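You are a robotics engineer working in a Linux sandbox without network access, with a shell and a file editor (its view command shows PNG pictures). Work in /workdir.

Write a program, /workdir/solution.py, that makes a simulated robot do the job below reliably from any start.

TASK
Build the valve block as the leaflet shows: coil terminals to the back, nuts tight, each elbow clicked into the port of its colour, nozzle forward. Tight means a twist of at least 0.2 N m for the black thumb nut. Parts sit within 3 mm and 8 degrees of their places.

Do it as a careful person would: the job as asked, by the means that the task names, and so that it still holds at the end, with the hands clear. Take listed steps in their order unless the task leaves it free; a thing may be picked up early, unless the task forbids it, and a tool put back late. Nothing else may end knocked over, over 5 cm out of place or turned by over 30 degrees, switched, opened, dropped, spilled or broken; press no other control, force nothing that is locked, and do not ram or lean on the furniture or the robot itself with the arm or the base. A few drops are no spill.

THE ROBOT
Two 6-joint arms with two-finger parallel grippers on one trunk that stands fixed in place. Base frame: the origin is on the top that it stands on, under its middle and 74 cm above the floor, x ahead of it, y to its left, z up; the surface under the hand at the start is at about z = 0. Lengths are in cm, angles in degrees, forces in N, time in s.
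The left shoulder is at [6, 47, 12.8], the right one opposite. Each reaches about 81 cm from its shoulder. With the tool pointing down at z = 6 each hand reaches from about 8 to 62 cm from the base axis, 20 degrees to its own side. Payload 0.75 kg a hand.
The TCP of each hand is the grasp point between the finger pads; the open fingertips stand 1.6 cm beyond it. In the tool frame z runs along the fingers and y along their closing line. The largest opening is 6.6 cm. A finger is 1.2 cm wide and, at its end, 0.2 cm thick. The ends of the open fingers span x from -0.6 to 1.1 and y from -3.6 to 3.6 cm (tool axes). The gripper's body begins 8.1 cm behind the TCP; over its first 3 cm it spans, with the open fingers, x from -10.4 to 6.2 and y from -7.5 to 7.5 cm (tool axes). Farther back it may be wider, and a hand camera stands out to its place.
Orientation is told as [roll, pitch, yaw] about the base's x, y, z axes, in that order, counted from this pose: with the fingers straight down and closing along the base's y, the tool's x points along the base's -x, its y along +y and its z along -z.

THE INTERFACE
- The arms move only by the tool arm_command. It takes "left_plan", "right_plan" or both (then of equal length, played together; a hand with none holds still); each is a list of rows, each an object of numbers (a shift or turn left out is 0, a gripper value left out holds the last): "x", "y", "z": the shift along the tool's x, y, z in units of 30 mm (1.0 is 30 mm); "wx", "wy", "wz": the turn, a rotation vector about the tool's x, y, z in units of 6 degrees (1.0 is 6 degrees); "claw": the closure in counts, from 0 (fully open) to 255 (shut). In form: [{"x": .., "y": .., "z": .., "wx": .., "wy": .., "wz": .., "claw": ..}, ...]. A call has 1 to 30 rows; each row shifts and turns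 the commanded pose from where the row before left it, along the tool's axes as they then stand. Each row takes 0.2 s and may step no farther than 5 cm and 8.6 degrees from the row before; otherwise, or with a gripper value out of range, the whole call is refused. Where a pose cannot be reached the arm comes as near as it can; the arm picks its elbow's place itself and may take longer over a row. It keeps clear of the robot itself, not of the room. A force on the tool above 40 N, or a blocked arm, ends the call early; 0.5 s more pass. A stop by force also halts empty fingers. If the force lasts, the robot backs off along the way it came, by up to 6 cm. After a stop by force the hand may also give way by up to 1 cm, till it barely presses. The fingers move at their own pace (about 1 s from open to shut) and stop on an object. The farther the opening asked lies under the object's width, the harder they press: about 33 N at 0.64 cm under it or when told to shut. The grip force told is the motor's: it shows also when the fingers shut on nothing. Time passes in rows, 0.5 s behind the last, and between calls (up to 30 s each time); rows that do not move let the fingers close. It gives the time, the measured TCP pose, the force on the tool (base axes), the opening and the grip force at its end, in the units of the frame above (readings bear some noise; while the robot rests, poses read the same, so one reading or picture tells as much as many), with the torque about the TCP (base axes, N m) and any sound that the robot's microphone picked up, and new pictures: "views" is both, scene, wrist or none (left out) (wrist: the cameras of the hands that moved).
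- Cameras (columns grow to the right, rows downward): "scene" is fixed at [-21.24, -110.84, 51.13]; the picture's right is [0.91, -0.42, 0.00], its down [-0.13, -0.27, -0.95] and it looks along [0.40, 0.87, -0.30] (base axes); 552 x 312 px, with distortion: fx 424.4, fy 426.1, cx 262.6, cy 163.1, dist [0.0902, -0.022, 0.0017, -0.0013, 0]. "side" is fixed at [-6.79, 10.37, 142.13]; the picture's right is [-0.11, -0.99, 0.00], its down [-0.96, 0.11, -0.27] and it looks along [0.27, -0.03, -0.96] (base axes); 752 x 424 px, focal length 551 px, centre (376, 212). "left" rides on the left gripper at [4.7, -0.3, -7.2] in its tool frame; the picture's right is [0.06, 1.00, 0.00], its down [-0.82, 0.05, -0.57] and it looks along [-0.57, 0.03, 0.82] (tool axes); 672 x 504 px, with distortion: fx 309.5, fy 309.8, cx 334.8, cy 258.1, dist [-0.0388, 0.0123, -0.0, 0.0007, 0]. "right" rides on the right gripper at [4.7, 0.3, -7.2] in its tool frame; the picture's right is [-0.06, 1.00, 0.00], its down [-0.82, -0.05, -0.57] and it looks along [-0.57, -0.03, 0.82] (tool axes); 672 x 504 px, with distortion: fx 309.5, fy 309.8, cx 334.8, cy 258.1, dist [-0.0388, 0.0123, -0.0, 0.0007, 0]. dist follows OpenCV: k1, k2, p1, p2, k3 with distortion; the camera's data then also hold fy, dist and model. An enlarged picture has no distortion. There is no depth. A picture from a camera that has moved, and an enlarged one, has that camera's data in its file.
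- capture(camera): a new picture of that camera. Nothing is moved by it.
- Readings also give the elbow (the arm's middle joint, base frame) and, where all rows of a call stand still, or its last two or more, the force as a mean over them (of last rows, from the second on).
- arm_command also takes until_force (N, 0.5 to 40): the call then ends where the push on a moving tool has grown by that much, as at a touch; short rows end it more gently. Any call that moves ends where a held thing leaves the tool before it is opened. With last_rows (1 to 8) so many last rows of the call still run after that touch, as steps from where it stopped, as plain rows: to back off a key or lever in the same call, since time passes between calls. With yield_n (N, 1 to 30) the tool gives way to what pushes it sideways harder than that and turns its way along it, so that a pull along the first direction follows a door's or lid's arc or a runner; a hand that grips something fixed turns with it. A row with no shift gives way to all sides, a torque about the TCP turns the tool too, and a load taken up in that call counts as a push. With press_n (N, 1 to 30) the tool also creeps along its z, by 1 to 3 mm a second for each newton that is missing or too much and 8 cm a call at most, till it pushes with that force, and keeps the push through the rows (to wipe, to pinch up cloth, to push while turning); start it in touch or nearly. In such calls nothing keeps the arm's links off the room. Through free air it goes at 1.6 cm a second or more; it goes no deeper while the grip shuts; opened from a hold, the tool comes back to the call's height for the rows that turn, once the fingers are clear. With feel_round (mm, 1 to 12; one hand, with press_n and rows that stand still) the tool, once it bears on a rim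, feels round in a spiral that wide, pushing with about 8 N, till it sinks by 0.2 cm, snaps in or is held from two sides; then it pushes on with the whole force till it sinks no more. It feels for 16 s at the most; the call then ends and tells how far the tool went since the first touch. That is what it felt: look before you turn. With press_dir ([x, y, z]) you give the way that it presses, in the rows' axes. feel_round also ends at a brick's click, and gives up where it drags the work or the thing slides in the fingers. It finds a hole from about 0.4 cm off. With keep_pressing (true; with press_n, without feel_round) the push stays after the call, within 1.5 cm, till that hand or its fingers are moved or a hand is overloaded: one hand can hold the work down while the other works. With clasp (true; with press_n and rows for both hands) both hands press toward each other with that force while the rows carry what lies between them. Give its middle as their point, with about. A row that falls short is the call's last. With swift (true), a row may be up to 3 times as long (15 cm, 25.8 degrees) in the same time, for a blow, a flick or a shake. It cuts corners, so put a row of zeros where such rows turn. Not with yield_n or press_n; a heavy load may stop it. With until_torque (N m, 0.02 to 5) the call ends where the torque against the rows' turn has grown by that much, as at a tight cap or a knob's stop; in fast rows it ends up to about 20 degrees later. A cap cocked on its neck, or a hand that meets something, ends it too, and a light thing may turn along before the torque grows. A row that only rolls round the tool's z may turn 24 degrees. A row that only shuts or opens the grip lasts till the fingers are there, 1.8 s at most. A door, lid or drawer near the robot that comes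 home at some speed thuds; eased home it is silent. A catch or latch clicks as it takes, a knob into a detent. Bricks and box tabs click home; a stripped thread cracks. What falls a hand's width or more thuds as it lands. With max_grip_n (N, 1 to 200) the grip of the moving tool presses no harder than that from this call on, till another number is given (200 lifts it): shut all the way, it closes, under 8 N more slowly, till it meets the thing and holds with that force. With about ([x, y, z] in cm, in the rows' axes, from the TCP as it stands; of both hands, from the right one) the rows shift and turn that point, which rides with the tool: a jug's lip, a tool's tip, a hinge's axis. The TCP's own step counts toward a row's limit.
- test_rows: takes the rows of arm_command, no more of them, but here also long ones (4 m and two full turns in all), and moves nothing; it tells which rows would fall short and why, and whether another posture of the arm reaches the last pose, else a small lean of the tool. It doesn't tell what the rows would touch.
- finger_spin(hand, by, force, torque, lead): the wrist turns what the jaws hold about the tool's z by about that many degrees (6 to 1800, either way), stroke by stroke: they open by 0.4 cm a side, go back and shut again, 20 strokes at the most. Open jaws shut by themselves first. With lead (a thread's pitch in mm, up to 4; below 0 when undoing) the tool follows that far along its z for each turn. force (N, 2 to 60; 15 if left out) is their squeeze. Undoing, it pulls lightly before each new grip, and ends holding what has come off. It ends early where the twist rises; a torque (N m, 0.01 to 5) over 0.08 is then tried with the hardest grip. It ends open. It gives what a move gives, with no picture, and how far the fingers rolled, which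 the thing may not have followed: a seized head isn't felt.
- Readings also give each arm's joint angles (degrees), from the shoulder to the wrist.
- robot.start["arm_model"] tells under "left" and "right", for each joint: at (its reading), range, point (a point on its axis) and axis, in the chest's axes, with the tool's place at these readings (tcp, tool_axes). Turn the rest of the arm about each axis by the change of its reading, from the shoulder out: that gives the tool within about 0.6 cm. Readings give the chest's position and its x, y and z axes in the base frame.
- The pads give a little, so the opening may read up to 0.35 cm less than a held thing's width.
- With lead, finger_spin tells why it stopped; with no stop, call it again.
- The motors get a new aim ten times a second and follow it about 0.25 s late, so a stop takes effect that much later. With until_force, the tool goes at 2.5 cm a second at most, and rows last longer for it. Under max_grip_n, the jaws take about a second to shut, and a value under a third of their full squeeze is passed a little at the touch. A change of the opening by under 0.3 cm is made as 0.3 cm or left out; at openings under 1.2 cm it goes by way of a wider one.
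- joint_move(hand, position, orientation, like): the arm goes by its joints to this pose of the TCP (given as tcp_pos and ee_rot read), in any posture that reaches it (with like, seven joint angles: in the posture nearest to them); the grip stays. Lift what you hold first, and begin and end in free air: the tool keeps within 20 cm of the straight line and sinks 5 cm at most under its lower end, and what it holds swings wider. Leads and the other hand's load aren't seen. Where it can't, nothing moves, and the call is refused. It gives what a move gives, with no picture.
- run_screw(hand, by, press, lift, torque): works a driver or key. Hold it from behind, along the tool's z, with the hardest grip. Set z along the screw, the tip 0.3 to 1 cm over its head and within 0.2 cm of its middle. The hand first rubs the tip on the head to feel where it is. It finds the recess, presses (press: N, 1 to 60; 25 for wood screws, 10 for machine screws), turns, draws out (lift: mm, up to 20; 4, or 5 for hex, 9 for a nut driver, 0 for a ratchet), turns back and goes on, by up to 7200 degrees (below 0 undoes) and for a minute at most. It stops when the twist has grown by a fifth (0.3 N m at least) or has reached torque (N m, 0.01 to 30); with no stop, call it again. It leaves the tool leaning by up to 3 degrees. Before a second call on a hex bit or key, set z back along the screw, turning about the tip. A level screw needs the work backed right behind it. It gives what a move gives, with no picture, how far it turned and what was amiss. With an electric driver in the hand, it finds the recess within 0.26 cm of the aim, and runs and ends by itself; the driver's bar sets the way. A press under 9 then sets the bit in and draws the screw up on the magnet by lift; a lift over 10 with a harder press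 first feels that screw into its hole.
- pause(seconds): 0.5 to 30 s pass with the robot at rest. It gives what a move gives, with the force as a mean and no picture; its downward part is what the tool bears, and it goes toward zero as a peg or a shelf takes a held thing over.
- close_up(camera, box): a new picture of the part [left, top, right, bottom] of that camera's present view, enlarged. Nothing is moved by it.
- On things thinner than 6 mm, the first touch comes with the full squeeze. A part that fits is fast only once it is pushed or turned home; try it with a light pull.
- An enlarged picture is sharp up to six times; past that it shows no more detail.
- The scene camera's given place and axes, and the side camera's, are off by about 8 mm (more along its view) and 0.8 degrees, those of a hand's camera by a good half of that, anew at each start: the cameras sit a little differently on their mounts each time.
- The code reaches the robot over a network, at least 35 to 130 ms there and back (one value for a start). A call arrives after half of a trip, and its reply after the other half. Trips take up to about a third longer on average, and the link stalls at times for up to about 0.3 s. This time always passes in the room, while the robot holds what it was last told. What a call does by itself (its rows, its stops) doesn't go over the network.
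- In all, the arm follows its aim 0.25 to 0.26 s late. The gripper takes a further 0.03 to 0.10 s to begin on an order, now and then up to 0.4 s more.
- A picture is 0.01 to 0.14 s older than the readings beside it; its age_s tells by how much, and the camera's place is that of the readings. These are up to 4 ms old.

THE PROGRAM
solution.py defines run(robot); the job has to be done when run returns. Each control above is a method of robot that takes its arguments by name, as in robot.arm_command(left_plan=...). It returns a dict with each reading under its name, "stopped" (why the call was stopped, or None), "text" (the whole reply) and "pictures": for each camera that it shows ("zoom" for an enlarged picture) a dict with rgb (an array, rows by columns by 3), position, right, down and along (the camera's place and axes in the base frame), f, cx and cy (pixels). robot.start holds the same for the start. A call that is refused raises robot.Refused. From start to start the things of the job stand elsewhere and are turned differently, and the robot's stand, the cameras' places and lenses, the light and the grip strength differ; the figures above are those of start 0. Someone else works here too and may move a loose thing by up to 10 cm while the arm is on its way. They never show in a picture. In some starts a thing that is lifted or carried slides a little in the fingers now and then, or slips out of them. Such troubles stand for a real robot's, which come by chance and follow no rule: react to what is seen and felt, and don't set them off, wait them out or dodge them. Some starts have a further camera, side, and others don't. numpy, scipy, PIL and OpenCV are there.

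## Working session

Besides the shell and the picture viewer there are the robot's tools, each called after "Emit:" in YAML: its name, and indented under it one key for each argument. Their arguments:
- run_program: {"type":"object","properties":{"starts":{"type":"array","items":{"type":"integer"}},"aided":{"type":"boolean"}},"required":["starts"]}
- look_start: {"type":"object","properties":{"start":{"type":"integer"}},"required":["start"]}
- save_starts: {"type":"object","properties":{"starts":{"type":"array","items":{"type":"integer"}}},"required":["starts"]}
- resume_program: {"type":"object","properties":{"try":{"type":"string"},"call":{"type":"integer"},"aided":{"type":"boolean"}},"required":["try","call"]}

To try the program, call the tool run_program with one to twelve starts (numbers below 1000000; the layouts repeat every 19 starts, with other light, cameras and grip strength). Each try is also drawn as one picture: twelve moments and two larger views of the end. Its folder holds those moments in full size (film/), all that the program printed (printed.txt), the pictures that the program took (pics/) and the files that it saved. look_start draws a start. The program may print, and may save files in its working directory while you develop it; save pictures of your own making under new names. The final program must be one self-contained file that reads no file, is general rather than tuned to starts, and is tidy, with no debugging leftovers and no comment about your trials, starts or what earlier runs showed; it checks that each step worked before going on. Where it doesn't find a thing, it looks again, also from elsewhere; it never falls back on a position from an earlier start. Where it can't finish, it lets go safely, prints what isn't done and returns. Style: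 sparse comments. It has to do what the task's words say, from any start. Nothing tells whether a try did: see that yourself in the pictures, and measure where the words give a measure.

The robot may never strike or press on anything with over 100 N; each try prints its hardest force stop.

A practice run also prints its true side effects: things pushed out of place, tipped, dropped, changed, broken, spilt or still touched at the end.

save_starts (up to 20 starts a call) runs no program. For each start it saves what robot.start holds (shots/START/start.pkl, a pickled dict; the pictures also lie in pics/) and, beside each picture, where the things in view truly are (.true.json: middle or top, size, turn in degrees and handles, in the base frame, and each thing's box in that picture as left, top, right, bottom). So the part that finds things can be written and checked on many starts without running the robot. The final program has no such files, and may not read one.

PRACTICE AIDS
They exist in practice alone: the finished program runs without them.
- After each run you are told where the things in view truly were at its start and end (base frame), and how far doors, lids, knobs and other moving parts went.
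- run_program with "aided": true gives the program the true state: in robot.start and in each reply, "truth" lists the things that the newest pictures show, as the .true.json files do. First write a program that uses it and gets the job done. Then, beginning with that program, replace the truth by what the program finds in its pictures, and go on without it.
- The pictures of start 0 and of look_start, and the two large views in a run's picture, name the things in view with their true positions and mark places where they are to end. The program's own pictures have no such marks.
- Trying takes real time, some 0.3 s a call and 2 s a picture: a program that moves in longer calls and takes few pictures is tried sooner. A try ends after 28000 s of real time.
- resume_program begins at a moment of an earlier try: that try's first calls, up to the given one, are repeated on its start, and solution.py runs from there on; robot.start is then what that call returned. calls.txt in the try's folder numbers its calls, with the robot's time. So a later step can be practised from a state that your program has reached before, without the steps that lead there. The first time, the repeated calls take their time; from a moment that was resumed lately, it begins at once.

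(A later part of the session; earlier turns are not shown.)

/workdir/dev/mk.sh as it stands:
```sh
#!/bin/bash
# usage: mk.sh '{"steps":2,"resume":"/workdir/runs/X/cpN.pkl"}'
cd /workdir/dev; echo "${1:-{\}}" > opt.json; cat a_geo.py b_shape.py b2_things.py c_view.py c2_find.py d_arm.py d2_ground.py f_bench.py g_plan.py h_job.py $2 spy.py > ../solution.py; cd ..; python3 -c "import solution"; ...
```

```bash
cd /workdir; sed -n 1150,1480p solution.py
```

```text
            view.labels[racks & among(view.labels, 'dark wood')] = LABELS.index('mat')
        region = norm(GRID - centre[:2]) < radius + 2
        known = [thing for thing in self.loose if norm(thing.middle[:2] - centre[:2]) > radius
                 or not any(view.read(view.labels, at(thing.pose, thing.kind.points)).all() for view in views)]
        for kinds in [BAR], [COIL, NUT, *ELBOWS.values()], [PLUNGER]:
            known += self.search(views, kinds, known, region)
        self.loose = known

    def find_strays(self, views, kind):
        """Notes parts that lie on the block or against it: outlines that the first pictures did not show."""
        for view in views:
            view.screens += [(self.block, solid) for solid in self.shape.solids]
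            view.screens += [(thing.pose, solid) for thing in self.built for solid in thing.kind.shape.solids]
            view.label()
        ground, found = self.ground(), []
        for y in -10, 0, 10:
            spots = at(self.block, np.mgrid[-7:7:0.2, y - 5:y + 5:0.2, :1].reshape(3, -1).T)
            spots[:, 2] = ground.height(0, spots)
            for pose in match_edges(kind, spots[(spots[:, 2] < 0.5) | (spots[:, 2] > TOP - 0.5)], views)[:8]:
                fit = Fit(views, kind.shape, pose, [0.3, 0.3, 0.3, 8, 8, 8], 0.3)
                before = nearest(self.first_views, pose[:3, 3]) or views
                old = Fit(before, kind.shape, fit.pose, [0.1, 0.1, 0.1, 1, 1, 1], 0.15)
                found.append(((fit.score - old.score) * fit.count / (fit.count + 100), fit.pose))
        for score, pose in sorted(found, key=lambda pair: -pair[0]):
            thing = Thing(kind, pose, 1 + score)
            if score > 0.33 and not any(other.covers(thing.middle) for other in self.loose):
                thing.sure = True
                self.loose.append(thing)


# ---------------------------------------------------------------- choosing grasps

class Place:
    """A pose to let go of a part in. It lies `depth` down a hole or pin of the fixture, and then falls by `drop`."""

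    def __init__(self, pose, fixture=None, depth=0.0, drop=0.0, lean=52, cost=0.0, final=False, near=False):
        self.pose, self.fixture, self.depth, self.drop = pose, fixture, depth, drop
        self.lean, self.cost, self.final, self.near = lean, cost, final, near


def column(things, name):
    return np.array([getattr(thing, name) for thing in things])


class Plan:
    """The cheapest way for a part to one of its seats, put down for new grasps where that helps."""

    def __init__(self, arms, bench, thing, used, direct):
        self.arms, self.bench, self.thing, self.kind, self.used = arms, bench, thing, thing.kind, used
        self.ground, self.seats = bench.ground(thing), bench.vacancies(thing.kind)
        self.firm = [grasp for grasp in self.kind.grasps if grasp.lifts]
        self.consider(self.seats, self.firm)
        if self.cost > 7 and not direct:
            self.consider(self.seats + self.stops(), self.firm)
        if self.cost > 25 and not direct:
            shifts = list(self.shifts()) if self.kind is BAR else []
            self.consider(self.places + shifts, self.firm + list(self.slanting()))

    def slanting(self):
        """Grasps for a part that lies awkwardly: they lean sideways, and stay high enough to clear the mat."""
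        for grasp, slant in itertools.product(self.kind.grasps, (0, 6, -6, 12, -12)):
            H = self.thing.pose @ grasp.hand @ frame(PAD, rx(slant)) @ frame(-PAD)
            lift = max(0.05 - at(H, hand_points(grasp.width + 1)[0])[:, 2].min(), 0) if H[2, 2] < -0.6 else np.inf
            if lift < 0.45:
                cost = grasp.cost + abs(slant) / 3 + 5 * lift + 4 * grasp.lifts
                yield Grasp(self.kind, inv(self.thing.pose) @ raised(H, lift), grasp.width, cost, grasp.lifts, False)

    def shifts(self):
        """Places that the part can be dragged to, straight over bare mat."""
        start, middle = self.thing.pose, frame(self.thing.middle)
        for dx, dy, yaw in itertools.product(range(-8, 9, 4), range(-8, 9, 4), range(-40, 41, 20)):
            end = frame((dx, dy, 0)) @ middle @ frame(R=rz(yaw)) @ inv(middle) @ start
            if self.clear([between(start, end, t) for t in (0.2, 0.4, 0.6, 0.8)], 1) and self.clear([end], 2):
                yield Place(end, cost=4 + norm([dx, dy, yaw / 5]) / 4, near=True)

    def clear(self, poses, level):
        return all(self.ground.height(level, at(T, self.kind.skin)).max() == 0 for T in poses)

    def costs(self, places, grasps, leeway=0):
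        """For each arm, place, twin pose of the part and grasp: what it costs to work there."""
        if len(places) > 20:
            return np.hstack([self.costs(places[i:i + 20], grasps, leeway) for i in range(0, len(places), 20)])
        hands = (column(places, 'pose')[:, None] @ self.kind.twins)[:, :, None] @ column(grasps, 'hand')
        leans, finals, near, depths = (column(places, name)[:, None, None]
                                       for name in ('lean', 'final', 'near', 'depth'))
        unturned = np.arange(len(self.kind.twins))[:, None] == 0
        tilt = np.degrees(np.arccos(np.clip(-hands[..., 2, 2], -1, 1)))
        allowed = np.where(column(grasps, 'lifts'), column(grasps, 'square') | (depths == 0), near & unturned)
        allowed = allowed & (tilt < leans + leeway)
        openings = np.broadcast_to(column(grasps, 'width') + np.where(finals, 0.4, 1.0), tilt.shape)
        costs = np.full((len(self.arms),) + tilt.shape, np.inf)
        for opening in np.unique(openings[allowed]):
            chosen = allowed & (openings == opening)
            H = hands[chosen]
            cost = np.array([np.max([arm.strain(T) for T in (H, H @ BACK, raised(H, 2))], 0) for arm in self.arms])
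            for i in np.array_split(np.flatnonzero(np.isfinite(cost).any(0)), len(H) // 2000 + 1):
                cost[:, i] += np.maximum(self.ground.cramp(H[i], opening), self.ground.cramp(H[i] @ BACK, opening))
            costs[:, chosen] = cost + (tilt[chosen] / 25) ** 2
        return costs + finals * (1 + hands[..., 0, 0])

    def consider(self, places, grasps):
        takes = self.costs([Place(self.thing.pose, near=True)], grasps)[:, 0]
        takes += 3 * np.array([[[self.used.count((arm, grasp)) for grasp in grasps]] for arm in self.arms])
        firm, finals = column(grasps, 'square'), column(places, 'final')
        useful = firm | np.isfinite(takes).any((0, 1))
        self.places, self.choices = places, list(itertools.compress(grasps, useful))
        table = self.costs(places, self.choices).min(2) + column(self.choices, 'cost')
        self.values = np.where(finals, column(places, 'cost'), np.inf)
        for _ in range(4):
            onward = (table + self.values[:, None]).min(1, keepdims=True)
            self.values = np.where(finals, 0, (table + onward)[..., firm[useful]].min((0, 2))) + column(places, 'cost')
        self.totals = takes[..., useful] + onward

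    @property
    def cost(self):
        return self.totals.min()

    def stops(self, drop=0.0):
        """Bare spots of the mat, and holes, where the part can be put down on its way."""
        kind, spots = self.kind, []
        rests = [(rest, odd) for look in kind.looks[:1 + self.bench.tumbled] for rest, odd in look.rests[:3]]
        for spot in sorted(itertools.product(range(14, 46, 2), range(-36, 37, 2)), key=lambda p: abs(p[1])):
            if all(norm(np.subtract(spot, other)) > 7 for other in spots) and self.bench.bare(self.ground, spot, 3.5):
                spots.append(spot)
        stops = [Place(frame((*spot, drop), rz(yaw)) @ rest, drop=drop, cost=4 + 40 * odd)
                 for spot in spots for rest, odd in rests
                 for yaw in range(0, 360 // len(kind.twins) if rest[2, 2] > 0.9 else 360, 30)]
        stops = [stop for stop in stops if self.clear([stop.pose], 2)]
        if kind in ELBOWS.values():
            others = [thing.middle for thing in self.bench.loose + self.bench.built if thing is not self.thing]
            stops += [place for place in self.bench.holes(kind)
                      if all(norm(place.pose[:2, 3] - other[:2]) > 2.5 for other in others)]
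        return stops

    def grasps(self):
        """The best grasps, in turn: the arm, the part's twin pose and the grasp."""
        totals = self.totals.copy()
        for _ in range(40):
            a, t, g = best = np.unravel_index(np.argmin(totals), totals.shape)
            if np.isfinite(totals[best]):
                totals[best] = np.inf
                yield self.arms[a], self.thing.pose @ self.kind.twins[t], self.choices[g]
        raise Trouble('no grasp brings the %s to its seat' % self.kind.name)

    def destinations(self, arm, seats=True):
        """The best places for the part as it lies in the hand, in turn, and its pose at each."""
        for drop in None, 0, 0.6, 1.2:
            if drop is not None:
                self.consider(self.seats + self.stops(drop), self.firm)
            costs = self.costs(self.places, [arm.load], 8)[self.arms.index(arm), ..., 0]
            costs += self.values[:, None].clip(max=99)
            costs[column(self.places, 'final') & (not seats)] = np.inf
            for _ in range(8):
                i, t = best = np.unravel_index(np.argmin(costs), costs.shape)
                if np.isfinite(costs[best]):
                    costs[best] = np.inf
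                    yield self.places[i], self.places[i].pose @ self.kind.twins[t]
        raise Trouble('there is nowhere to put the %s' % self.kind.name)


# ---------------------------------------------------------------- the job

SURVEY = [(22, 14, 0, 0), (38, 22, 0, 0), (48, 38, 0, 0), (27, 40, 0, 0), (14, 30, 0, 15), (9, 16, -5, 25)]
ASPECTS = [(0, 0, 0, 20), (35, -15, 0, 17), (-40, 10, 15, 17), (-85, 0, 0, 19), (0, -25, -15, 16), (-20, -10, 30, 18)]
LOOKS = np.array([rz(yaw) @ ry(pitch) @ rx(roll) @ DOWN for yaw in range(-180, 180, 20)
                  for pitch in range(-30, 46, 15) for roll in range(-30, 31, 15)])


class Job:
    def __init__(self, robot):
        self.robot, self.clicked = robot, set()
        self.arms = [Arm(robot, side, self.clicked) for side in ('left', 'right')]
        self.bench = Bench([arm.chain.shoulder for arm in self.arms])
        self.ground, self.tried, self.used, self.tight = Ground([], 24), [], [], 0
        self.plan = self.placing = self.trouble = None

    def park(self, arm):
        goal = tool((24, 38 * arm.sign, 28))
        if norm((arm.pose - goal)[:3, 3]) > 4:
            arm.travel(goal, self.ground, WIDE)

    def use(self, arm):
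        self.park(self.arms[arm is self.arms[0]])
        return arm

    def survey(self, aside=0):
        views = []
        for arm, (x, y, yaw, pitch) in itertools.product(self.arms, SURVEY):
            pose = tool((x - aside / 2, (y + aside) * arm.sign, 28), (yaw + 3 * aside) * arm.sign, pitch)
            self.use(arm).travel(pose, self.ground, WIDE)
            views.append(arm.look())
        return views

    def calibrate(self, views):
        for view in views:
            self.bench.sight_block(view)
        for arm in self.arms:
            if arm.sightings:
                self.bench.block = arm.calibrate(self.bench.block, arm is self.arms[0])

    def circle_block(self, arm):
        """Looks at the block from several sides."""
        target = at(self.bench.block, (-1, 2 * arm.sign, TOP))
        sideways = rz(heading(target - arm.chain.shoulder))[:, 1]
        for yaw, pitch, roll, distance in ASPECTS:
            R = np.array([rot(-lean * sideways) @ rz(yaw * arm.sign) @ ry(k * pitch) @ rx(k * roll * arm.sign) @ DOWN
                          for k in (1, 0.6, 0.2) for lean in (0, 8, 16, 24)])
            poses = frame(target - R @ at(arm.mount, (0, -0.35 * distance, distance)), R)
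            for pose in poses[np.isfinite(arm.strain(poses)) & self.ground.free(poses, WIDE)][:1]:
                self.use(arm).travel(pose, self.ground, WIDE)
                yield arm.look()

    def prepare(self):
        """Finds the block, calibrates both arms on it and maps the bench."""
        for arm in self.arms:
            arm.move(arm.within_reach(raised(arm.pose, max(28 - arm.pose[2, 3], 0.1))))
        views = []
        for aside in 0, 3, 6:
            views += self.survey(aside)
            if any(self.bench.find_block(find_rings(view)) for view in views):
                break
        else:
            raise Trouble('the manifold is not in sight')
        self.calibrate(views)
        self.bench.chart([view.arm.register(view) for view in views])
        self.ground = self.bench.ground(floor=4)
        for arm in self.arms:
            for view in self.circle_block(arm):
                self.calibrate([view])
                views.append(view)
            arm.sight_fingers([view for view in views if view.arm is arm][2:5])
        self.bench.chart([view.arm.register(view) for view in views])
        self.bench.update(views)
        self.bench.first_views = nearest(views, self.bench.block[:3, 3], 12)
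        self.ground = self.bench.ground(floor=3)

    def view(self, point, distance=17):
        """A picture down on a point, from the arm that gets there best."""
        options = []
        for arm in self.arms:
            ray = at(arm.mount, (0, -0.25 * distance, distance))
            poses = frame(point - LOOKS @ ray, LOOKS)
            slant = 1 + (LOOKS @ (ray - arm.mount[:3, 3]))[:, 2] / distance
            cost = arm.strain(poses) + 10 * slant + np.abs(arm.joints(poses)[0] - arm.q).max(1) / 150
            cost += 0.08 * (norm(point - arm.chain.shoulder) + np.where(self.ground.free(poses, WIDE), 0, np.inf))
            options += zip(cost, itertools.repeat(arm), poses)
        for cost, arm, pose in sorted(options, key=lambda option: option[0])[:60:3]:
            if np.isfinite(cost) and self.use(arm).travel(pose, self.ground, WIDE):
                return arm.look()
        raise Trouble('no view of the point %s' % point.round())

    def inspect(self, thing):
        """The part as a near look shows it, or None if it is not there."""
        self.bench.loose.remove(thing)
        if thing.left and thing.left[0].depth and self.confirm(None, thing.kind, *thing.left):
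            return None
        view, kind = self.view(thing.middle), thing.kind
        self.bench.update([view], thing.middle, 6 + kind.radius)
        near = [other for other in self.bench.loose if other.kind is kind and norm(other.middle - thing.middle) < 3]
        if not near:
            self.bench.update([self.view(thing.middle, 28)], thing.middle, 14)
            return None
        thing, tried, count = near[0], [], 9 if self.bench.tumbled else 5
        view = view.arm.look(thing.middle, np.clip(11 / kind.radius, 1, 4))
        for score, guess in thing.guesses:
            if len(tried) < count and all(norm(offset(guess, other)[3:]) > 40 for _, other in tried):
                tried.append((score, guess))
        fits = [(score, Fit([view], kind.shape, guess, [0.5, 0.5, 0.1, 0.3, 0.3, 10], 0.4)) for score, guess in tried]
        _, best = max(fits, key=lambda pair: 2 * pair[0] + pair[1].score + kind.whiteness(view, pair[1].pose))
        if best.score < 0.25:
            self.bench.loose.remove(thing)
            return None
        thing.pose = best.pose
        return thing

    def search_block(self, kind):
        self.bench.find_strays([self.view(at(self.bench.block, (-1, y, TOP)), 20) for y in (-6, 0, 6)], kind)

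    def next_part(self, kind):
        def promise(thing):
            return thing.score - 0.2 * sum(norm(thing.middle - spot) < 2 for other, spot in self.tried if other is kind)

        searches = [3, None, -3]
        for _ in range(12):
            least = 0.2 * len(searches) - 0.2
            things = [thing for thing in self.bench.loose if thing.kind is kind and promise(thing) > least]
            if things:
                thing = max(things, key=promise)
                thing = thing if thing.sure else self.inspect(thing)
                if thing:
                    self.tried.append((kind, thing.middle))
                    thing.sure = False
                    return thing
            elif searches:
                aside, self.bench.tumbled = searches.pop(0), True
                if aside:
                    self.bench.update(self.survey(aside))
                else:
                    self.search_block(kind)
        raise Trouble('the %s is out of sight or out of reach' % kind.name)

    def pick(self, plan):
        thing, kind = plan.thing, plan.kind
        for arm, pose, grasp in plan.grasps():
            goal = pose @ grasp.hand
            opening = min(grasp.width + np.array([1.8, 1.4, 1]), key=lambda w: plan.ground.cramp(goal[None], w)[0])
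            if self.use(arm).travel(goal @ BACK, self.ground, opening, [goal]):
                break
        self.used.append((arm, grasp))
        arm.part = kind
        view = arm.look(at(pose, kind.middle), np.clip(6 / kind.radius, 1, 4))
        fit = Fit([view], kind.shape, pose, [0.4, 0.4, 0.1, 0.3, 0.3, 5], 0.6)
        if fit.score < 0.3:
            raise Trouble('the %s is not where it was' % kind.name)
        goal = raised(fit.pose @ grasp.hand, 0 if grasp.square else -0.15)
        near = goal @ frame((0, 0, at(grasp.hold, kind.points)[:, 2].min().clip(0, TIP) - TIP - 0.3))
        arm.move(near)
        arm.settle(near, 0.15, 0.25, 1.5, 3, PAD)
        arm.move(goal, 0.3)
        arm.settle(goal, 0.2, 0.15, 1.5, 2, PAD)
        if arm.force[2] > 7:
            arm.push(3)
        miss = offset(goal, arm.pose)
        arm.grip(0)
        if arm.reply['stopped'] or not -0.4 < arm.opening - grasp.width < 0.2:
            arm.grip(opening)
            arm.move(arm.pose @ BACK)
            raise Trouble('the fingers did not get the %s' % kind.name)
        self.bench.loose.remove(thing)
        arm.load = Grasp(kind, grasp.hand @ twist(miss * (1, 0, 1, 0, 1, 0)), grasp.width, 0, grasp.lifts, grasp.square)
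        arm.last_seen = thing.middle
```

```bash
cd /workdir; sed -n 1480,1790p solution.py
```

```text
        arm.last_seen = thing.middle
        return arm

    def lift(self, arm, plan):
        """Raises the part. Where it binds in a hole, it is rubbed loose."""
        goal = arm.within_reach(raised(arm.pose, 3))
        for _ in range(5):
            if arm.move(goal, until_force=20):
                return
            arm.check_grip()
            arm.push(-4)
            arm.stir(PAD, 0.2, 3)
        arm.push(0)
        arm.release(plan.ground)
        raise Trouble('the %s is stuck' % plan.kind.name)

    def drag(self, arm, plan):
        _, pose = next(plan.destinations(arm))
        arm.move(raised(pose @ arm.load.hand, 0.2), 0.3)
        arm.check_grip()
        arm.release(plan.ground)
        arm.last_seen = None
        self.bench.loose.append(Thing(plan.kind, pose))

    def sight_load(self, arm):
        """Finds how the part lies between the fingers."""
        arm.check_grip()
        kind, hold = arm.load.kind, arm.load.hold
        view = arm.look(at(arm.pose @ hold, kind.middle), np.clip(5 / kind.radius, 1, 4))
        if kind in ELBOWS.values():
            view.ignore(at(self.bench.block, loop(self.bench.port(kind), 1.3)))
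        pads, spread = view.hand @ frame(PAD), [0.3, 0.03, 0.2, 0.5 if arm.load.square else 4, 3, 0.5]
        fit = Fit([view], kind.shape, view.hand @ hold, spread, 0.3, pads)
        if fit.score < 0.5:
            slides = [pads @ frame((x, 0, z), ry(tilt)) @ frame(-PAD) @ hold
                      for x, z in ((0, 0), (0.5, 0.3), (-0.5, -0.3)) for tilt in (0, 5, -5, 12, -12, 25, -25)]
            best = max((Fit([view], kind.shape, T, spread, 0.3, pads) for T in slides), key=lambda fit: fit.score)
            fit = best if best.score > fit.score + 0.1 else fit
        for _ in range(3):
            if np.abs(fit.moved[:6] / spread).max() > 2:
                fit = Fit([view], kind.shape, fit.pose, spread, 0.3, pads)
        if fit.score > 0.25:
            arm.load.hand = inv(fit.pose) @ view.hand
        arm.last_seen = at(arm.pose, PAD)

    def sight_place(self, view, place, pose):
        """The pose for the part, as this picture shows the block or the rack."""
        if place.fixture is None:
            return pose
        (shape, T), screens, load = place.fixture, view.screens, view.arm.load
        things = self.bench.built + self.bench.loose + ([Thing(load.kind, view.hand @ load.hold)] if load else [])
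        view.screens = screens + [(thing.pose, solid) for thing in things for solid in thing.kind.shape.solids]
        fit = Fit([view], shape, T, [0.15, 0.15, 0.1, 0.3, 0.3, 0.5], 0.3, frame(pose[:3, 3]))
        view.screens = screens
        return fit.pose @ inv(T) @ pose if fit.score > 0.4 else pose

    def put(self, arm, plan, seats=True):
        load, kind = arm.load, plan.kind
        for _ in range(3):
            hand = load.hand
            for place, pose in plan.destinations(arm, seats):
                if arm.travel(raised(pose, place.depth + 1.5) @ hand, self.ground, then=[pose @ hand]):
                    break
            self.sight_load(arm)
            if norm(offset(hand, load.hand)[3:]) < 5:
                break
        self.placing = place, pose
        if place.depth:
            self.thread(arm, place, pose)
        else:
            arm.move(pose @ load.hand)
        self.leave(arm, plan, place, pose)

    def swivel(self, arm, plan):
        """Turns the nozzle of an elbow that is clicked in forward again."""
        seat = plan.seats[0]
        self.placing = seat, seat.pose
        goal = frame((arm.pose @ arm.load.hold)[:3, 3], seat.pose[:3, :3]) @ arm.load.hand
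        arm.move(goal, 0.3)
        arm.settle(goal, 0.3, 0.3, 1.5, 2, PAD)
        self.leave(arm, plan, seat, seat.pose)

    def leave(self, arm, plan, place, pose):
        kind = plan.kind
        if place.final and kind in ELBOWS.values():
            self.click(arm)
        if place.depth:
            arm.push(2)
        arm.release(plan.ground)
        self.placing = None
        if not self.confirm(None if kind in self.clicked else arm, kind, place, pose):
            raise Trouble('the %s is not where it was put' % kind.name)
        arm.last_seen = None

    def sight_left(self, arm, kind, place, pose):
        """By how much a part that was left at a place stands too high and is turned; None if it is not there."""
        for distance in (None, 15) if arm else (15, 19):
            view = self.view(pose[:3, 3], distance) if distance else arm.look(at(pose, kind.middle), 1.5)
            rest = raised(self.sight_place(view, place, pose), -place.drop)
            if kind is PLUNGER and place.final:
                if plugged(view, at(rest, (0, 0, 2.65))):
                    return 0, 0
                continue
            starts = [(dz, 0) for dz in {0, (place.drop + 0.4) * place.final}]
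            if place.depth and kind in ELBOWS.values():
                starts += [(0, yaw) for yaw in range(20, 360, 20) if distance]
                view.screens.append((rest, box((-0.6, 0.6), (-0.6, 0.6), (-2, -0.05))))
            spread, foot = [0.1, 0.1, 0.3, 1, 1, 10], frame(rest[:3, 3])
            fits = [(Fit([view], kind.shape, rest @ frame((0, 0, dz), rz(yaw)), spread, 0.4, foot), yaw)
                    for dz, yaw in starts]
            fit, _ = max(fits, key=lambda pair: pair[0].score - 0.1 * (pair[1] > 0))
            if fit.score > 0.35:
                return offset(rest, fit.pose)[[2, 5]] * (place.final, place.depth > 0)
        return None

    def confirm(self, arm, kind, place, pose):
        """Looks whether the part stands at a place, and notes it as built in or as loose."""
        seen = self.sight_left(arm, kind, place, pose)
        if seen is None:
            return False
        (height, yaw), rest = seen, raised(pose, -place.drop)
        fast = kind in self.clicked and abs(yaw) < 5 if kind in ELBOWS.values() else kind is NUT or height < 0.3
        if place.final and fast:
            self.bench.built.append(Thing(kind, rest))
            self.used.clear()
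        else:
            self.bench.loose.append(Thing(kind, rest @ frame((0, 0, height), rz(yaw)), left=(place, pose)))
        return True

    def thread(self, arm, place, pose):
        """Gets the part into its hole or onto its pin, with a new look for each try."""
        for _ in range(3):
            aim = self.sight_place(arm.look(), place, pose)
            if self.insert(arm, aim @ arm.load.hand, place.depth):
                return
            arm.push(0)
            for height in 4, 1.5:  # it may have tilted in the fingers
                arm.move(arm.within_reach(raised(pose, place.depth + height) @ arm.load.hand), 0.3)
                self.sight_load(arm)
        raise Trouble('the %s does not go in' % arm.load.kind.name)

    def insert(self, arm, goal, depth):
        """Lowers the part into or onto its seat. Where it bears on the rim, it is rubbed round till it sinks."""
        def height():
            return at(arm.pose, point)[2] - at(goal, point)[2]

        kind = arm.load.kind
        point = at(arm.load.hold, (0, 0, kind.points[:, 2].min()))
        arm.settle(raised(goal, height()), 0.3, 0.5, 1.5, 1, point)
        arm.move(raised(goal, depth + 0.7), 0.3)
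        idle = np.clip(arm.force[2], -1, 4)
        arm.nudge(goal, point, height() - depth - 0.3)
        inside, stalls = False, 0
        for _ in range(30):
            start, push = height(), (12 if inside else 6) + stalls / 3
            arm.nudge(goal, point, np.clip((push + idle - arm.force[2]) * arm.give, -0.3, height() + 0.5))
            arm.check_grip()
            bearing = arm.force[2] - idle > 0.6 * push
            if height() < (min(0.4 + 0.12 * stalls, 0.7) if bearing and kind in ELBOWS.values() else 0.2):
                return True
            if not inside and height() < depth - 0.35:
                inside, goal = True, frame((*drift(goal, arm.pose, point)[:2], 0)) @ goal
            if bearing and height() > start - 0.2:
                stalls += 1
                if stalls > 6:
                    break
                radius = 0.06 * stalls + 0.04
                arm.stir(point, radius, 6 * radius * (kind is BAR))
        return False

    def click(self, arm):
        forces = [14, 20, 25, 29, 32, 34, 36, None, 35, 37]
        while arm.part not in self.clicked:
            if not forces:
                arm.push(0)
                raise Trouble('the %s does not click' % arm.part.name)
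            force = forces.pop(0)
            if force:
                arm.push(force)
            else:
                arm.stir(PAD, 0.1, 2)

    def tighten(self, seat):
        """Tightens a nut with the arm that reaches it best. The hand leans no more than the reach needs."""
        pads, options = at(seat.pose, (0, 0, NUT_GRIP - NUT_START)), []
        for arm, lean in itertools.product(self.arms, np.arange(0, 9, 0.5)):
            hand = tool(pads, heading(pads - arm.chain.shoulder), -lean) @ frame((0, 0, -PAD[2] - lean / 40))
            options.append((arm.strain(hand) + lean + 20 * max(1.4 - arm.joints(hand)[1], 0), arm, hand))
        _, arm, hand = min(options, key=lambda option: option[0])
        if not self.use(arm).travel(hand @ BACK, self.ground, NUT_OPEN):
            raise Trouble('the nut is out of reach')
        tight = self.screw(arm, self.sight_place(arm.look(), seat, hand))
        arm.move(arm.pose @ BACK)
        seen = self.sight_left(arm, NUT, seat, seat.pose)
        if not tight or seen is not None and seen[0] > 0.5:
            raise Trouble('the nut does not get tight')

    def screw(self, arm, hand):
        """Turns the nut down, stroke by stroke, till it withstands the torque twice."""
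        def centred():
            return hand @ frame(R=rz(heading((inv(hand) @ arm.pose)[:, 0])))

        torque, bearing, width, (first, last) = 0.26, False, NUT.grasps[0].width, arm.limits[5]
        arm.roll(first - arm.q[5], 23)
        arm.move(centred(), 0.3)
        for _ in range(14):
            arm.settle(centred(), 0.2, 0.2, 2, 4, PAD)
            arm.grip(0)
            if abs(arm.opening - width) > 0.35:
                arm.grip(NUT_OPEN)
                break
            start = arm.q[5]
            arm.roll(*((115, 4) if bearing else (last - start, 12)), until_torque=torque)
            stopped, turned = arm.reply['stopped'] or '', arm.q[5] - start
            held = abs(arm.opening - width) < 0.15
            arm.push(0)
            arm.grip(NUT_OPEN)
            if bearing and held and 'torque' in stopped and turned < 30:
                return True
            if stopped and 'torque' not in stopped:
                torque = max(torque - 0.015, 0.23)
            bearing = bool(stopped)
            arm.settle(raised(centred(), 0.2), 0.4, 0.35, 2, 4, PAD)
            if not arm.roll((0 if bearing else first) - arm.q[5], 23, until_torque=0.25):  # a finger met the bar
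                hand = raised(hand, 0.2)
        return False

    def advance(self, kind):
        """Takes a part to its seat, or to where it can be grasped better."""
        self.placing = None
        self.plan = Plan(self.arms, self.bench, self.next_part(kind), self.used, kind in self.clicked)
        self.ground = self.bench.ground(floor=3)
        arm = self.pick(self.plan)
        if kind in self.clicked:
            self.swivel(arm, self.plan)
        elif arm.load.lifts:
            self.lift(arm, self.plan)
            self.sight_load(arm)
            self.put(arm, self.plan)
        else:
            self.drag(arm, self.plan)

    def recover(self):
        """Puts down what a hand still holds, and looks for what it has lost."""
        for arm in self.arms:
            if arm.holding and arm.load.lifts and arm.load.kind not in self.clicked:
                self.attempt(self.put, arm, self.plan, False)
            if arm.holding:
                arm.move(raised(arm.pose, min(2 - arm.pose[2, 3], 0.1)), 0.3, until_force=18)
                arm.release(self.plan.ground)
            if arm.last_seen is not None:
                start, end = arm.last_seen, at(arm.pose, PAD)
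                if arm.load:
                    arm.release(self.plan.ground)
                arm.last_seen, self.bench.tumbled = None, True
                if self.placing and self.confirm(arm, self.plan.kind, *self.placing):
                    continue
                for spot in np.linspace(start, end, int(norm(end - start) / 15 + 1.7)) * (1, 1, 0):
                    self.bench.update([self.view(spot, 26)], spot, 14)
                if sum(thing.kind is arm.part for thing in self.bench.loose) < len(self.bench.vacancies(arm.part)):
                    self.search_block(arm.part)

    def attempt(self, step, *arguments):
        try:
            step(*arguments)
        except Exception as trouble:
            self.trouble = trouble
            return False
        return True

    def fit_all(self, kinds):
        tries = dict.fromkeys(kinds, 0)
        while missing := [kind for kind in kinds if self.bench.vacancies(kind)]:
            kind = min(missing, key=lambda kind: tries[kind] // 6)
            if tries[kind] > 8 + 2 * kind.count:
                raise Trouble('gave up on the %s: %s' % (kind.name, self.trouble))
            tries[kind] += 1
            if not self.attempt(self.advance, kind):
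                self.attempt(self.recover)
            self.ground = self.bench.ground(floor=3)

    def build(self):
        for kind in PLUNGER, COIL, BAR, NUT:
            self.fit_all([kind])
        for seat in self.bench.seats(NUT):
            if not any(self.attempt(self.tighten, seat) for _ in range(4)):
                raise self.trouble
            self.tight += 1
        self.fit_all(ELBOWS.values())
        for thing in [thing for thing in self.bench.built[:-1] if thing.kind in self.clicked]:
            self.bench.built.remove(thing)  # a later elbow's fitting may have turned it
            self.confirm(None, thing.kind, self.bench.seats(thing.kind)[0], thing.pose)
        self.fit_all(ELBOWS.values())

    def undone(self):
        built = [thing.kind for thing in self.bench.built]
        steps = [('fitting the ' + kind.name, built.count(kind), kind.count)
                 for kind in (PLUNGER, COIL, BAR, NUT, *ELBOWS.values())]
        steps.insert(4, ('tightening the nut', self.tight, NUT.count))
        return ['%s (%d of %d done)' % step for step in steps if step[1] < step[2]]


def run(robot):
    job = Job(robot)
    if job.attempt(job.prepare) and job.attempt(job.build):
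        print('The valve block is built.')
    else:
        print('Not done: %s. Reason: %s.' % (', '.join(job.undone()), job.trouble))
        job.attempt(job.recover)
    for arm in job.arms:
        job.attempt(job.park, arm)
```

```bash
cd /workdir/dev; ./mk.sh '{}'; cat spy.py | head -80; cat ../scan.sh ../sl.sh
```

```text
import pickle as _pk, sys as _sys, traceback as _tb, os as _os, json as _js, time as _tm
np.set_printoptions(precision=2, suppress=True, linewidth=200)
_OPT = _js.load(open('/workdir/dev/opt.json')) if _os.path.exists('/workdir/dev/opt.json') else {}
_EV = []
class Spy:
    def __init__(s, robot):
        s.robot, s.start, s.Refused, s.n, s.k = robot, robot.start, robot.Refused, 0, 0
        if 'resume' in _OPT: s.start = dict(s.start, pictures={c: robot.capture(camera=c)['pictures'][c] for c in ('left', 'right')})
        s.f = open('spy.txt', 'w'); s.p = open('views.pkl', 'wb')
        global SPY; SPY = s
    def __getattr__(s, name):
        def call(**k):
            r = getattr(s.robot, name)(**k); s.n += 1
            fr = [f.name for f in _tb.extract_stack()[:-1] if f.filename.endswith('solution.py')][3:]
            h = 'left' if 'left_plan' in k else 'right' if 'right_plan' in k else k.get('hand')
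            o = {a: (len(b) if a.endswith('plan') else b) for a, b in k.items() if a != 'box'}
            extra = [l for l in r['text'].split('\n') if l and not l.startswith(('t:', 'left_', 'right_', 'chest', 'stops so')) and 'joints allow' not in l]
            print(s.n, r.get('t'), '>'.join(fr), name, o, *([r[h + x] for x in ('_tcp_pos', '_ee_rot', '_force', '_opening')] if h and h + '_force' in r else []), ' | '.join(extra)[:600] if h else '', file=s.f, flush=True)
            return r
        return call
def note(*a):
    if a[0] == 'TROUBLE' and not isinstance(a[1], Trouble): print('BUG', repr(a[1])[:300], [(f.name, f.lineno) for f in _tb.extract_tb(a[1].__traceback__)][-3:]); raise KeyboardInterrupt('bug')
    if a[0] in ('TROUBLE', 'STUCK', 'gone', 'NOT DONE', 'BAR', 'BINDS'): _EV.append('%d %s' % (SPY.n, a[0] if a[0] in ('STUCK', 'gone', 'BAR', 'BINDS') else ' '.join(map(str, a[a[0] == 'TROUBLE':]))[:44].replace('the ', '')))
    print('   #', SPY.n, *[round(float(x), 2) if isinstance(x, (float, np.floating)) else x for x in a], file=SPY.f, flush=True)
def show(v, *pairs):
    _pk.dump(dict(n=SPY.n, fits=[T for _, T in pairs]), SPY.p)
    im = np.ascontiguousarray(v.raw).copy()
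    for (shape, T), col in zip(pairs, [(255, 0, 255), (255, 255, 0), (0, 255, 255)]):
        P = at(T, shape.edges(at(inv(T), v.eye))[0])
        for u in v.pixels(P[v.shows(P)]): cv2.circle(im, tuple(np.round(u * 16).astype(int).tolist()), 12, col, -1, cv2.LINE_AA, 4)
    cv2.imwrite('v%03d.jpg' % SPY.n, im[..., ::-1])
_KINDS = {k.name: k for k in [PLUNGER, COIL, BAR, NUT, RACK, *ELBOWS.values()]}
class _P(_pk.Pickler):
    def persistent_id(s, o):
        if isinstance(o, Spy): return 'robot'
        if isinstance(o, Kind): return o.name
        if isinstance(o, type) and globals().get(o.__name__) is o: return '.' + o.__name__
        if isinstance(o, (Ground, Plan, Exception, Grasp, View)): return 'ground'
        if isinstance(o, dict) and 'left_tcp_pos' in o: return 'reply'
class _U(_pk.Unpickler):
    def persistent_load(s, i):
        return SPY if i == 'robot' else None if i in ('ground', 'reply') else globals()[i[1:]] if i[0] == '.' else _KINDS[i]
def checkpoint(job, tag):
    note('=== checkpoint', tag)
    _P(open('cp%d.pkl' % SPY.n, 'wb')).dump((job, SPY.start))if 0 else _P(open('cp%d.pkl' % SPY.n, 'wb')).dump(job)
    SPY.k += 1
    if SPY.k > _OPT.get('steps', 999): raise KeyboardInterrupt('enough')
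def resumed(robot):
    if 'resume' not in _OPT: return None
    job = _U(open(_OPT['resume'], 'rb')).load(); SPY.n = int(_OPT['resume'].split('cp')[-1][:-4])
    job.ground = job.bench.ground(floor=3); job.tried = [t for t in job.tried if len(t) == 2]; job.tight = getattr(job, 'tight', 0); job.trouble = None; job.used = []; job.clicked = getattr(job, 'clicked', set())
    for a in job.arms: a.reply = robot.start; a.last_seen = None; a.clicked = job.clicked; a.part = None
    job.bench.tumbled = getattr(job.bench, 'tumbled', False)
    for t in job.bench.loose: t.sure = getattr(t, 'sure', False); t.left = getattr(t, 'left', None)
    return job
_look = Arm.look
def look(self, *a, **k):
    v = _look(self, *a, **k)
    _pk.dump(dict(n=SPY.n, side=self.side, q=v.q, opening=v.opening, jpg=cv2.imencode('.png', v.raw)[1], f=v.f, centre=v.centre, pose=v.pose, hand=v.hand), SPY.p); SPY.p.flush()
    return v
Arm.look = look
_run = run
def run(robot):
    try: _run(Spy(robot))
    except KeyboardInterrupt as e: print('halted at', SPY.n, e)
    finally: print(SPY.n, 'calls;', len(_EV), 'events:', '; '.join(_EV[:5] + _EV[5:][-1:]))
_follow = Arm.follow
def follow(self, legs, *a, **k):
    q, lag = self.q.copy(), self.lag.copy(); r = _follow(self, legs, *a, **k)
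    d = legs[-1][-1] - legs[-1][-2]
    print(_js.dumps([self.side, *[np.round(v, 3).tolist() for v in (q, lag, legs[-1][-1], d, self.q)], len(legs), self.load is not None, a]), file=open('moves.txt', 'a'))
    return r
Arm.follow = follow
_play = Arm.play
def play(self, *a, **k):
    r = _play(self, *a, **k)
    if r: print(_js.dumps([self.side, self.q.round(3).tolist(), self.behind.round(3).tolist(), self.reply[self.side + '_force'], self.reply[self.side + '_moment'], self.load is not None]), file=open('forces.txt', 'a'))
    return r
#!/bin/bash
# scan.sh RUN : odd events
cd /workdir
grep -E "leant|struck|thud|crack|held thing left|passed its limit|heard: pop" runs/$1_*/spy.txt | grep -v "# " | sed -E 's/runs.[0-9]+_start//; s/.spy.txt//; s/build>[^ ]*attempt>//; s/>follow>follow>play>play//; s/arm_command.*\] [0-9.]+ //' | cut -c1-170
grep -E "# [0-9]+ target 0\.[0-2]|push (3[5-7]|None)|slid\?.*|TROUBLE|NOT DONE" runs/$1_*/spy.txt | grep -v "slid? 0.[45]" | sed -E 's/runs.[0-9]+_start//; s/.spy.txt//; s/  +/ /g' | cut -c1-100
#!/bin/bash
# sl.sh run from to pattern width
awk -v a=$2 -v b=$3 '{n=($1=="#")?$2:$1; if (n>=a && n<=b) print}' /workdir/runs/$1*/spy.txt | grep -E "${4:-#}" | sed -E 's/advance>//; s/arm_command //; s/>play>play//; s/follow>follow//; s/np.float64//g; s/  +/ /g; s/; the commanded pose is now the measured one//' | cut -c1-${5:-200}
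```

Emit:
run_program:
  starts: [208]

```text
start 208: the program ran to its end; ended at 2360 s after 1493 calls; force stops 0; side effects: none; picture: runs/064_start208/film.png
truly, at the start (base frame, cm): valve plunger middle [10.5, 20.3, 1.4], turned -61.0 degrees; valve coil middle [19.5, 21.9, 1.4], turned 44.0 degrees; valve plunger middle [28.7, 11.3, 1.4], turned 133.0 degrees; valve coil middle [39.7, 27.6, 1.4], turned -136.0 degrees; valve plunger middle [23.5, 35.2, 1.4], turned 153.0 degrees; valve coil middle [4.5, 12.2, 1.4], turned -140.0 degrees; valve plunger middle [29.5, -6.3, 1.4], turned -28.0 degrees; valve coil middle [12.2, 31.6, 1.4], turned -138.0 degrees; clamp bar middle [8.0, -5.1, 0.5], turned -87.0 degrees; red hose elbow middle [26.2, -17.4, 1.3], turned 163.0 degrees; yellow hose elbow middle [29.4, -11.8, 0.8], turned 5.0 degrees; green hose elbow middle [35.8, -26.0, 0.8], turned 5.0 degrees; blue hose elbow middle [20.9, -24.2, 0.8], turned -69.0 degrees; black thumb nut middle [13.7, -0.8, 0.8], turned 53.0 degrees; black thumb nut middle [12.2, -28.9, 0.8], turned 102.0 degrees; leaflet middle [44.5, 1.2, 13.3], turned -89.0 degrees
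truly, at the end (base frame, cm): valve plunger middle [21.9, 6.0, 4.4], turned -79.0 degrees; valve coil middle [22.2, -2.0, 4.4], turned -90.0 degrees; valve plunger middle [21.9, -2.0, 4.4], turned -124.0 degrees; valve coil middle [22.2, 2.0, 4.4], turned -91.0 degrees; valve plunger middle [21.9, 2.0, 4.4], turned 168.0 degrees; valve coil middle [22.2, -6.0, 4.4], turned -90.0 degrees; valve plunger middle [21.9, -5.9, 4.4], turned -146.0 degrees; valve coil middle [22.2, 6.0, 4.4], turned -91.0 degrees; clamp bar middle [21.9, 0.1, 6.2], turned -90.0 degrees; red hose elbow middle [17.8, 6.0, 3.3], turned -90.0 degrees; yellow hose elbow middle [17.8, 2.0, 3.3], turned -90.0 degrees; green hose elbow middle [17.8, -2.0, 3.3], turned -90.0 degrees; blue hose elbow middle [26.8, -34.5, 2.2], turned -60.0 degrees; black thumb nut middle [21.9, -9.6, 7.5], turned 97.0 degrees; black thumb nut middle [21.9, 9.6, 7.4], turned -170.0 degrees; air fitting middle [38.2, 52.2, 1.2], turned -94.0 degrees
Not done: fitting the blue elbow (0 of 1 done). Reason: gave up on the blue elbow: the blue elbow is out of sight or out of reach.
1493 calls; 8 events: 240 gone; 281 STUCK; 1224 blue elbow is out of sight or out of rea; 1313 blue elbow is out of sight or out of rea; 1402 blue elbow is out of sight or out of rea; 1491 NOT DONE gave up on blue elbow: blue
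```

```bash
cd /workdir; grep -n "checkpoint" runs/064_start208/spy.txt | tail -n 12; ./sl.sh 064 1020 1230 '#' 220 | head -n 150
```

```text
1048:   # 774 === checkpoint green elbow
1093:   # 803 === checkpoint blue elbow
1124:   # 824 === checkpoint blue elbow
1165:   # 853 === checkpoint blue elbow
1204:   # 880 === checkpoint blue elbow
1243:   # 907 === checkpoint blue elbow
1280:   # 932 === checkpoint blue elbow
1378:   # 1017 === checkpoint blue elbow
1509:   # 1135 === checkpoint blue elbow
1600:   # 1224 === checkpoint blue elbow
1691:   # 1313 === checkpoint blue elbow
1782:   # 1402 === checkpoint blue elbow
 # 1110 inspect blue elbow [ 26.85 -34.61 2.17] 0.81/0.97/0.0 0.78/0.50/0.0 0.77/0.55/0.0 0.66/0.35/0.0 0.65/0.39/0.0 0.63/0.28/0.0 0.63/0.34/0.0 0.50/0.19/0.0 0.50/0.31/0.0 [-0. 0.03 0. 0.06 0.16 -0.08 -0. ]
 # 1112 pick right cost 3.98 tilt 10.11 width 1.6 3.4 True True
 # 1113 hover 0.94 [-0. 0.04 0. -0.04 0. -0.06 -0. ]
 # 1117 gripped [ 0.16 -0.01 0.13 -0.02 0.41 -0.16] 1.48 1.6 [1.8 2.2 3.7]
 # 1119 in hand 0.91 [ 0.01 0. -0.04 -0.2 0.42 0.04 -0.01]
 # 1121 put stop [ 27.42 -34.21 1.92] 1.3 2
 # 1122 in hand 0.89 [ 0.01 0. -0.03 -0.01 0.01 -0.08 -0. ]
 # 1123 target 0.97 86 [ 0.09 0.11 0. -0. -0. 0.02 0. ]
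 # 1131 INSERTED 0: -0.4 -1.0 0.00 -0.1 F-2; 0: -0.4 -0.7 -0.10 -1.3 F-2; 0: -0.1 -0.4 -0.08 -4.2 F-1; 0: -0.1 0.2 0.03 -7.2 F1; 0: 0.0 0.1 0.06 -10.4 F-0; 0: -0.1 0.1 0.08 -12.7 F-1; 0.03
 # 1134 released 2.98 [-0.2 0.5 -3. ]
 # 1135 target 0.77 150 [ 0.09 0.06 -0.06 -0. 0.02 -0. 0. ]
 # 1135 left blue elbow 0.97 [ 0.02 -0.01] [ 0. -0.01 0.02 -0.19 -0.02 -0.01 -0. ] [0.97]
 # 1135 === checkpoint blue elbow
 # 1224 TROUBLE the blue elbow is out of sight or out of reach
 # 1224 === checkpoint blue elbow
```

```bash
cd /workdir; ./sl.sh 064 560 1135 '#' 200 | grep -E "checkpoint|pick|put|left|inspect|TROUBLE" | head -n 120; sed -n '/def inspect/,/def search_block/p' dev/h_job.py
```

```text
 # 569 left nut 0.55 [ 0.35 12.8 ] [-0.1 -0.14 -0.75 -0.41 0.45 12.8 0.04] [0.55 0.55]
 # 569 === checkpoint red elbow
 # 573 inspect red elbow [ 26.06 -17.56 0.8 ] 0.86/0.64/0.0 0.82/0.37/0.0 0.67/0.55/0.0 0.65/0.51/0.0 0.63/0.47/0.0 [ 0.18 0.11 0.02 0.25 -0.13 -1.57 -0.01]
 # 575 pick right cost 24.48 tilt 0.29 width 3.3 4.3 True True
 # 585 put stop [ 21.75 -34.8 1.4 ] 0.0 4
 # 590 left red elbow 0.96 [-0.13 -0.3 ] [-0.13 -0.08 -0.04 -0.3 -0.06 -0.98 -0.01] [0.96]
 # 590 === checkpoint red elbow
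 # 592 pick right cost 16.95 tilt 40.0 width 3.2 5.0 True True
 # 602 put stop [ 27.42 -34.21 1.92] 1.3 2
 # 616 left red elbow 0.99 [-0.05 -0.49] [ 0. -0. -0.05 0.02 -0.37 -0.49 0. ] [0.99]
 # 616 === checkpoint red elbow
 # 619 pick right cost 5.76 tilt 5.0 width 1.6 3.4 True True
 # 631 put final [18.6 5.87 3. ] 1.4 0.0
 # 657 left red elbow 0.7 [-0.03 -0.41] [ 0. -0.01 -0.03 -0.22 0.43 -0.41 0. ] [0.7 0.7 0.34 0.33 0.33 0.38 0.4 0.27 0.32 0.37 0.34 0.27 0.36 0.37 0.36 0.37 0.39 0.39 0.7 ]
 # 657 === checkpoint yellow elbow
 # 663 inspect yellow elbow [ 29.26 -11.88 0.8 ] 0.84/0.97/0.0 0.76/0.32/0.0 0.68/0.98/0.0 0.63/0.60/0.0 0.62/0.66/0.0 [ 0.17 0.01 0.01 -0. 0.11 -2.67 -0. ]
 # 665 pick right cost 18.8 tilt 0.11 width 3.3 5.1 True True
 # 676 put stop [ 37.38 -34.57 0.8 ] 0.0 4
 # 681 left yellow elbow 0.98 [-0.18 0.67] [-0.25 -0.07 0.16 0.63 -0.25 0.44 0.01] [0.98]
 # 681 === checkpoint yellow elbow
 # 685 pick right cost 12.15 tilt 50.0 width 3.2 5.0 True True
 # 695 put stop [ 27.45 -29.81 1.92] 1.3 2
 # 710 left yellow elbow 0.96 [ 0.01 -0.49] [-0.01 -0.04 0.01 -0.08 0.49 -0.49 -0. ] [0.96]
 # 710 === checkpoint yellow elbow
 # 712 pick right cost 1.48 tilt 0.0 width 1.6 3.4 True True
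 # 721 put final [18.58 1.87 3. ] 1.4 0.0
 # 742 left yellow elbow 0.69 [0.01 0.39] [-0. 0.01 0.01 0.54 0.01 0.39 -0. ] [0.69 0.69 0.45 0.31 0.35 0.43 0.44 0.36 0.33 0.41 0.44 0.37 0.34 0.39 0.44 0.44 0.29 0.21 0.68]
 # 742 === checkpoint green elbow
 # 748 inspect green elbow [ 35.66 -26.03 0.8 ] 0.83/0.85/0.0 0.77/0.41/0.0 0.67/0.84/0.0 0.65/0.47/0.0 0.61/0.25/0.0 [ 0.17 0.03 0. 0.03 0.06 -2.68 -0. ]
 # 750 pick right cost 14.15 tilt 39.99 width 3.2 4.2 True True
 # 760 put stop [ 27.47 -25.41 1.93] 1.3 2
 # 774 left green elbow 0.82 [0.04 0.3 ] [-0. 0.01 0.04 -0.24 0.09 0.3 -0. ] [0.82]
 # 774 === checkpoint green elbow
 # 777 pick right cost 1.37 tilt 0.0 width 1.6 3.4 True True
 # 786 put final [18.56 -2.13 3. ] 1.4 0.0
 # 803 left green elbow 0.74 [0.25 1.14] [-0.01 0.06 -0.15 1.53 -0.1 1.14 0.02] [0.74 0.74 0.35 0.35 0.32 0.41 0.43 0.41 0.35 0.44 0.42 0.41 0.34 0.34 0.4 0.38 0.37 0.3 0.75]
 # 803 === checkpoint blue elbow
 # 807 inspect blue elbow [ 20.89 -24.26 0.8 ] 0.91/0.97/0.0 0.87/0.28/0.0 0.68/0.96/0.0 0.65/0.30/0.0 0.63/0.23/0.0 [ 0.04 0.01 0.01 0.06 0.03 -0.96 -0. ]
 # 810 pick right cost 18.01 tilt 0.06 width 3.2 5.0 True True
 # 819 put stop [ 31.75 -34.8 0.8 ] 0.0 4
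 # 824 left blue elbow 0.93 [0.02 0.1 ] [ 0.02 0.01 0.05 0.1 0.09 -0.42 0. ] [0.93]
 # 824 === checkpoint blue elbow
 # 826 pick right cost 12.36 tilt 40.0 width 3.2 5.0 True True
 # 836 put stop [ 27.42 -34.21 1.92] 1.3 2
 # 853 left blue elbow 0.92 [-0.05 -0.36] [ 0.02 -0.01 -0.05 0.32 0.05 -0.36 -0.01] [0.92]
 # 853 === checkpoint blue elbow
 # 856 pick right cost 1.65 tilt 5.0 width 1.6 3.4 True True
 # 866 put stop [ 27.42 -34.21 1.92] 1.3 2
 # 880 left blue elbow 0.95 [ 0.05 -0.16] [-0. 0.03 0.05 -0.02 0.15 -0.16 0. ] [0.95]
 # 880 === checkpoint blue elbow
 # 882 pick right cost 4.65 tilt 5.0 width 1.6 3.4 True True
 # 892 put stop [ 27.42 -34.21 1.92] 1.3 2
 # 907 left blue elbow 0.93 [0.06 0.24] [-0.02 0.07 0.06 -0.03 0.34 0.24 0. ] [0.93]
 # 907 === checkpoint blue elbow
 # 909 pick right cost 3.65 tilt 0.0 width 1.6 3.4 True True
 # 917 put stop [ 27.42 -34.21 1.92] 1.3 2
 # 932 left blue elbow 0.97 [ 0.01 -0.08] [-0.01 -0. 0.01 -0.04 0.3 -0.08 -0. ] [0.97]
 # 932 === checkpoint blue elbow
 # 989 inspect blue elbow [ 26.85 -34.49 2.17] 0.82/0.98/0.0 0.79/0.52/0.0 0.78/0.54/0.0 0.65/0.34/0.0 0.63/0.28/0.0 0.61/0.35/0.0 0.60/0.39/0.0 0.51/0.19/0.0 0.50/0.30/0.0 [-0.02 -0.04 -0. -0. 0.15 -
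 # 991 pick right cost 3.74 tilt 5.13 width 1.6 3.4 True True
 # 1003 put stop [ 27.42 -34.21 1.92] 1.3 2
 # 1017 left blue elbow 0.98 [ 0.02 -0.16] [ 0.02 -0.04 0.02 -0.24 0.2 -0.16 -0. ] [0.98]
 # 1017 === checkpoint blue elbow
 # 1110 inspect blue elbow [ 26.85 -34.61 2.17] 0.81/0.97/0.0 0.78/0.50/0.0 0.77/0.55/0.0 0.66/0.35/0.0 0.65/0.39/0.0 0.63/0.28/0.0 0.63/0.34/0.0 0.50/0.19/0.0 0.50/0.31/0.0 [-0. 0.03 0. 0.06 0.16 -0.
 # 1112 pick right cost 3.98 tilt 10.11 width 1.6 3.4 True True
 # 1121 put stop [ 27.42 -34.21 1.92] 1.3 2
 # 1135 left blue elbow 0.97 [ 0.02 -0.01] [ 0. -0.01 0.02 -0.19 -0.02 -0.01 -0. ] [0.97]
 # 1135 === checkpoint blue elbow
    def inspect(self, thing):
        """The part as a near look shows it, or None if it is not there."""
        self.bench.loose.remove(thing)
        if thing.left and thing.left[0].depth and self.confirm(None, thing.kind, *thing.left):
            return None
        view, kind = self.view(thing.middle), thing.kind
        self.bench.update([view], thing.middle, 6 + kind.radius)
        near = [other for other in self.bench.loose if other.kind is kind and norm(other.middle - thing.middle) < 3]
        if not near:
            note('gone', kind.name, thing.middle); show(view)
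            self.bench.update([self.view(thing.middle, 28)], thing.middle, 14)
            return None
        thing, tried, count = near[0], [], 9 if self.bench.tumbled else 5
        view = view.arm.look(thing.middle, np.clip(11 / kind.radius, 1, 4))
        for score, guess in thing.guesses:
            if len(tried) < count and all(norm(offset(guess, other)[3:]) > 40 for _, other in tried):
                tried.append((score, guess))
        fits = [(score, Fit([view], kind.shape, guess, [0.5, 0.5, 0.1, 0.3, 0.3, 10], 0.4)) for score, guess in tried]
        _, best = max(fits, key=lambda pair: 2 * pair[0] + pair[1].score + kind.whiteness(view, pair[1].pose))
        note('inspect', kind.name, thing.middle, ' '.join('%.2f/%.2f/%.1f' % (s, f.score, kind.whiteness(view, f.pose)) for s, f in fits), best.moved); show(view, (kind.shape, best.pose))
        if best.score < 0.25:
            self.bench.loose.remove(thing)
            return None
        thing.pose = best.pose
        return thing

    def search_block(self, kind):
```

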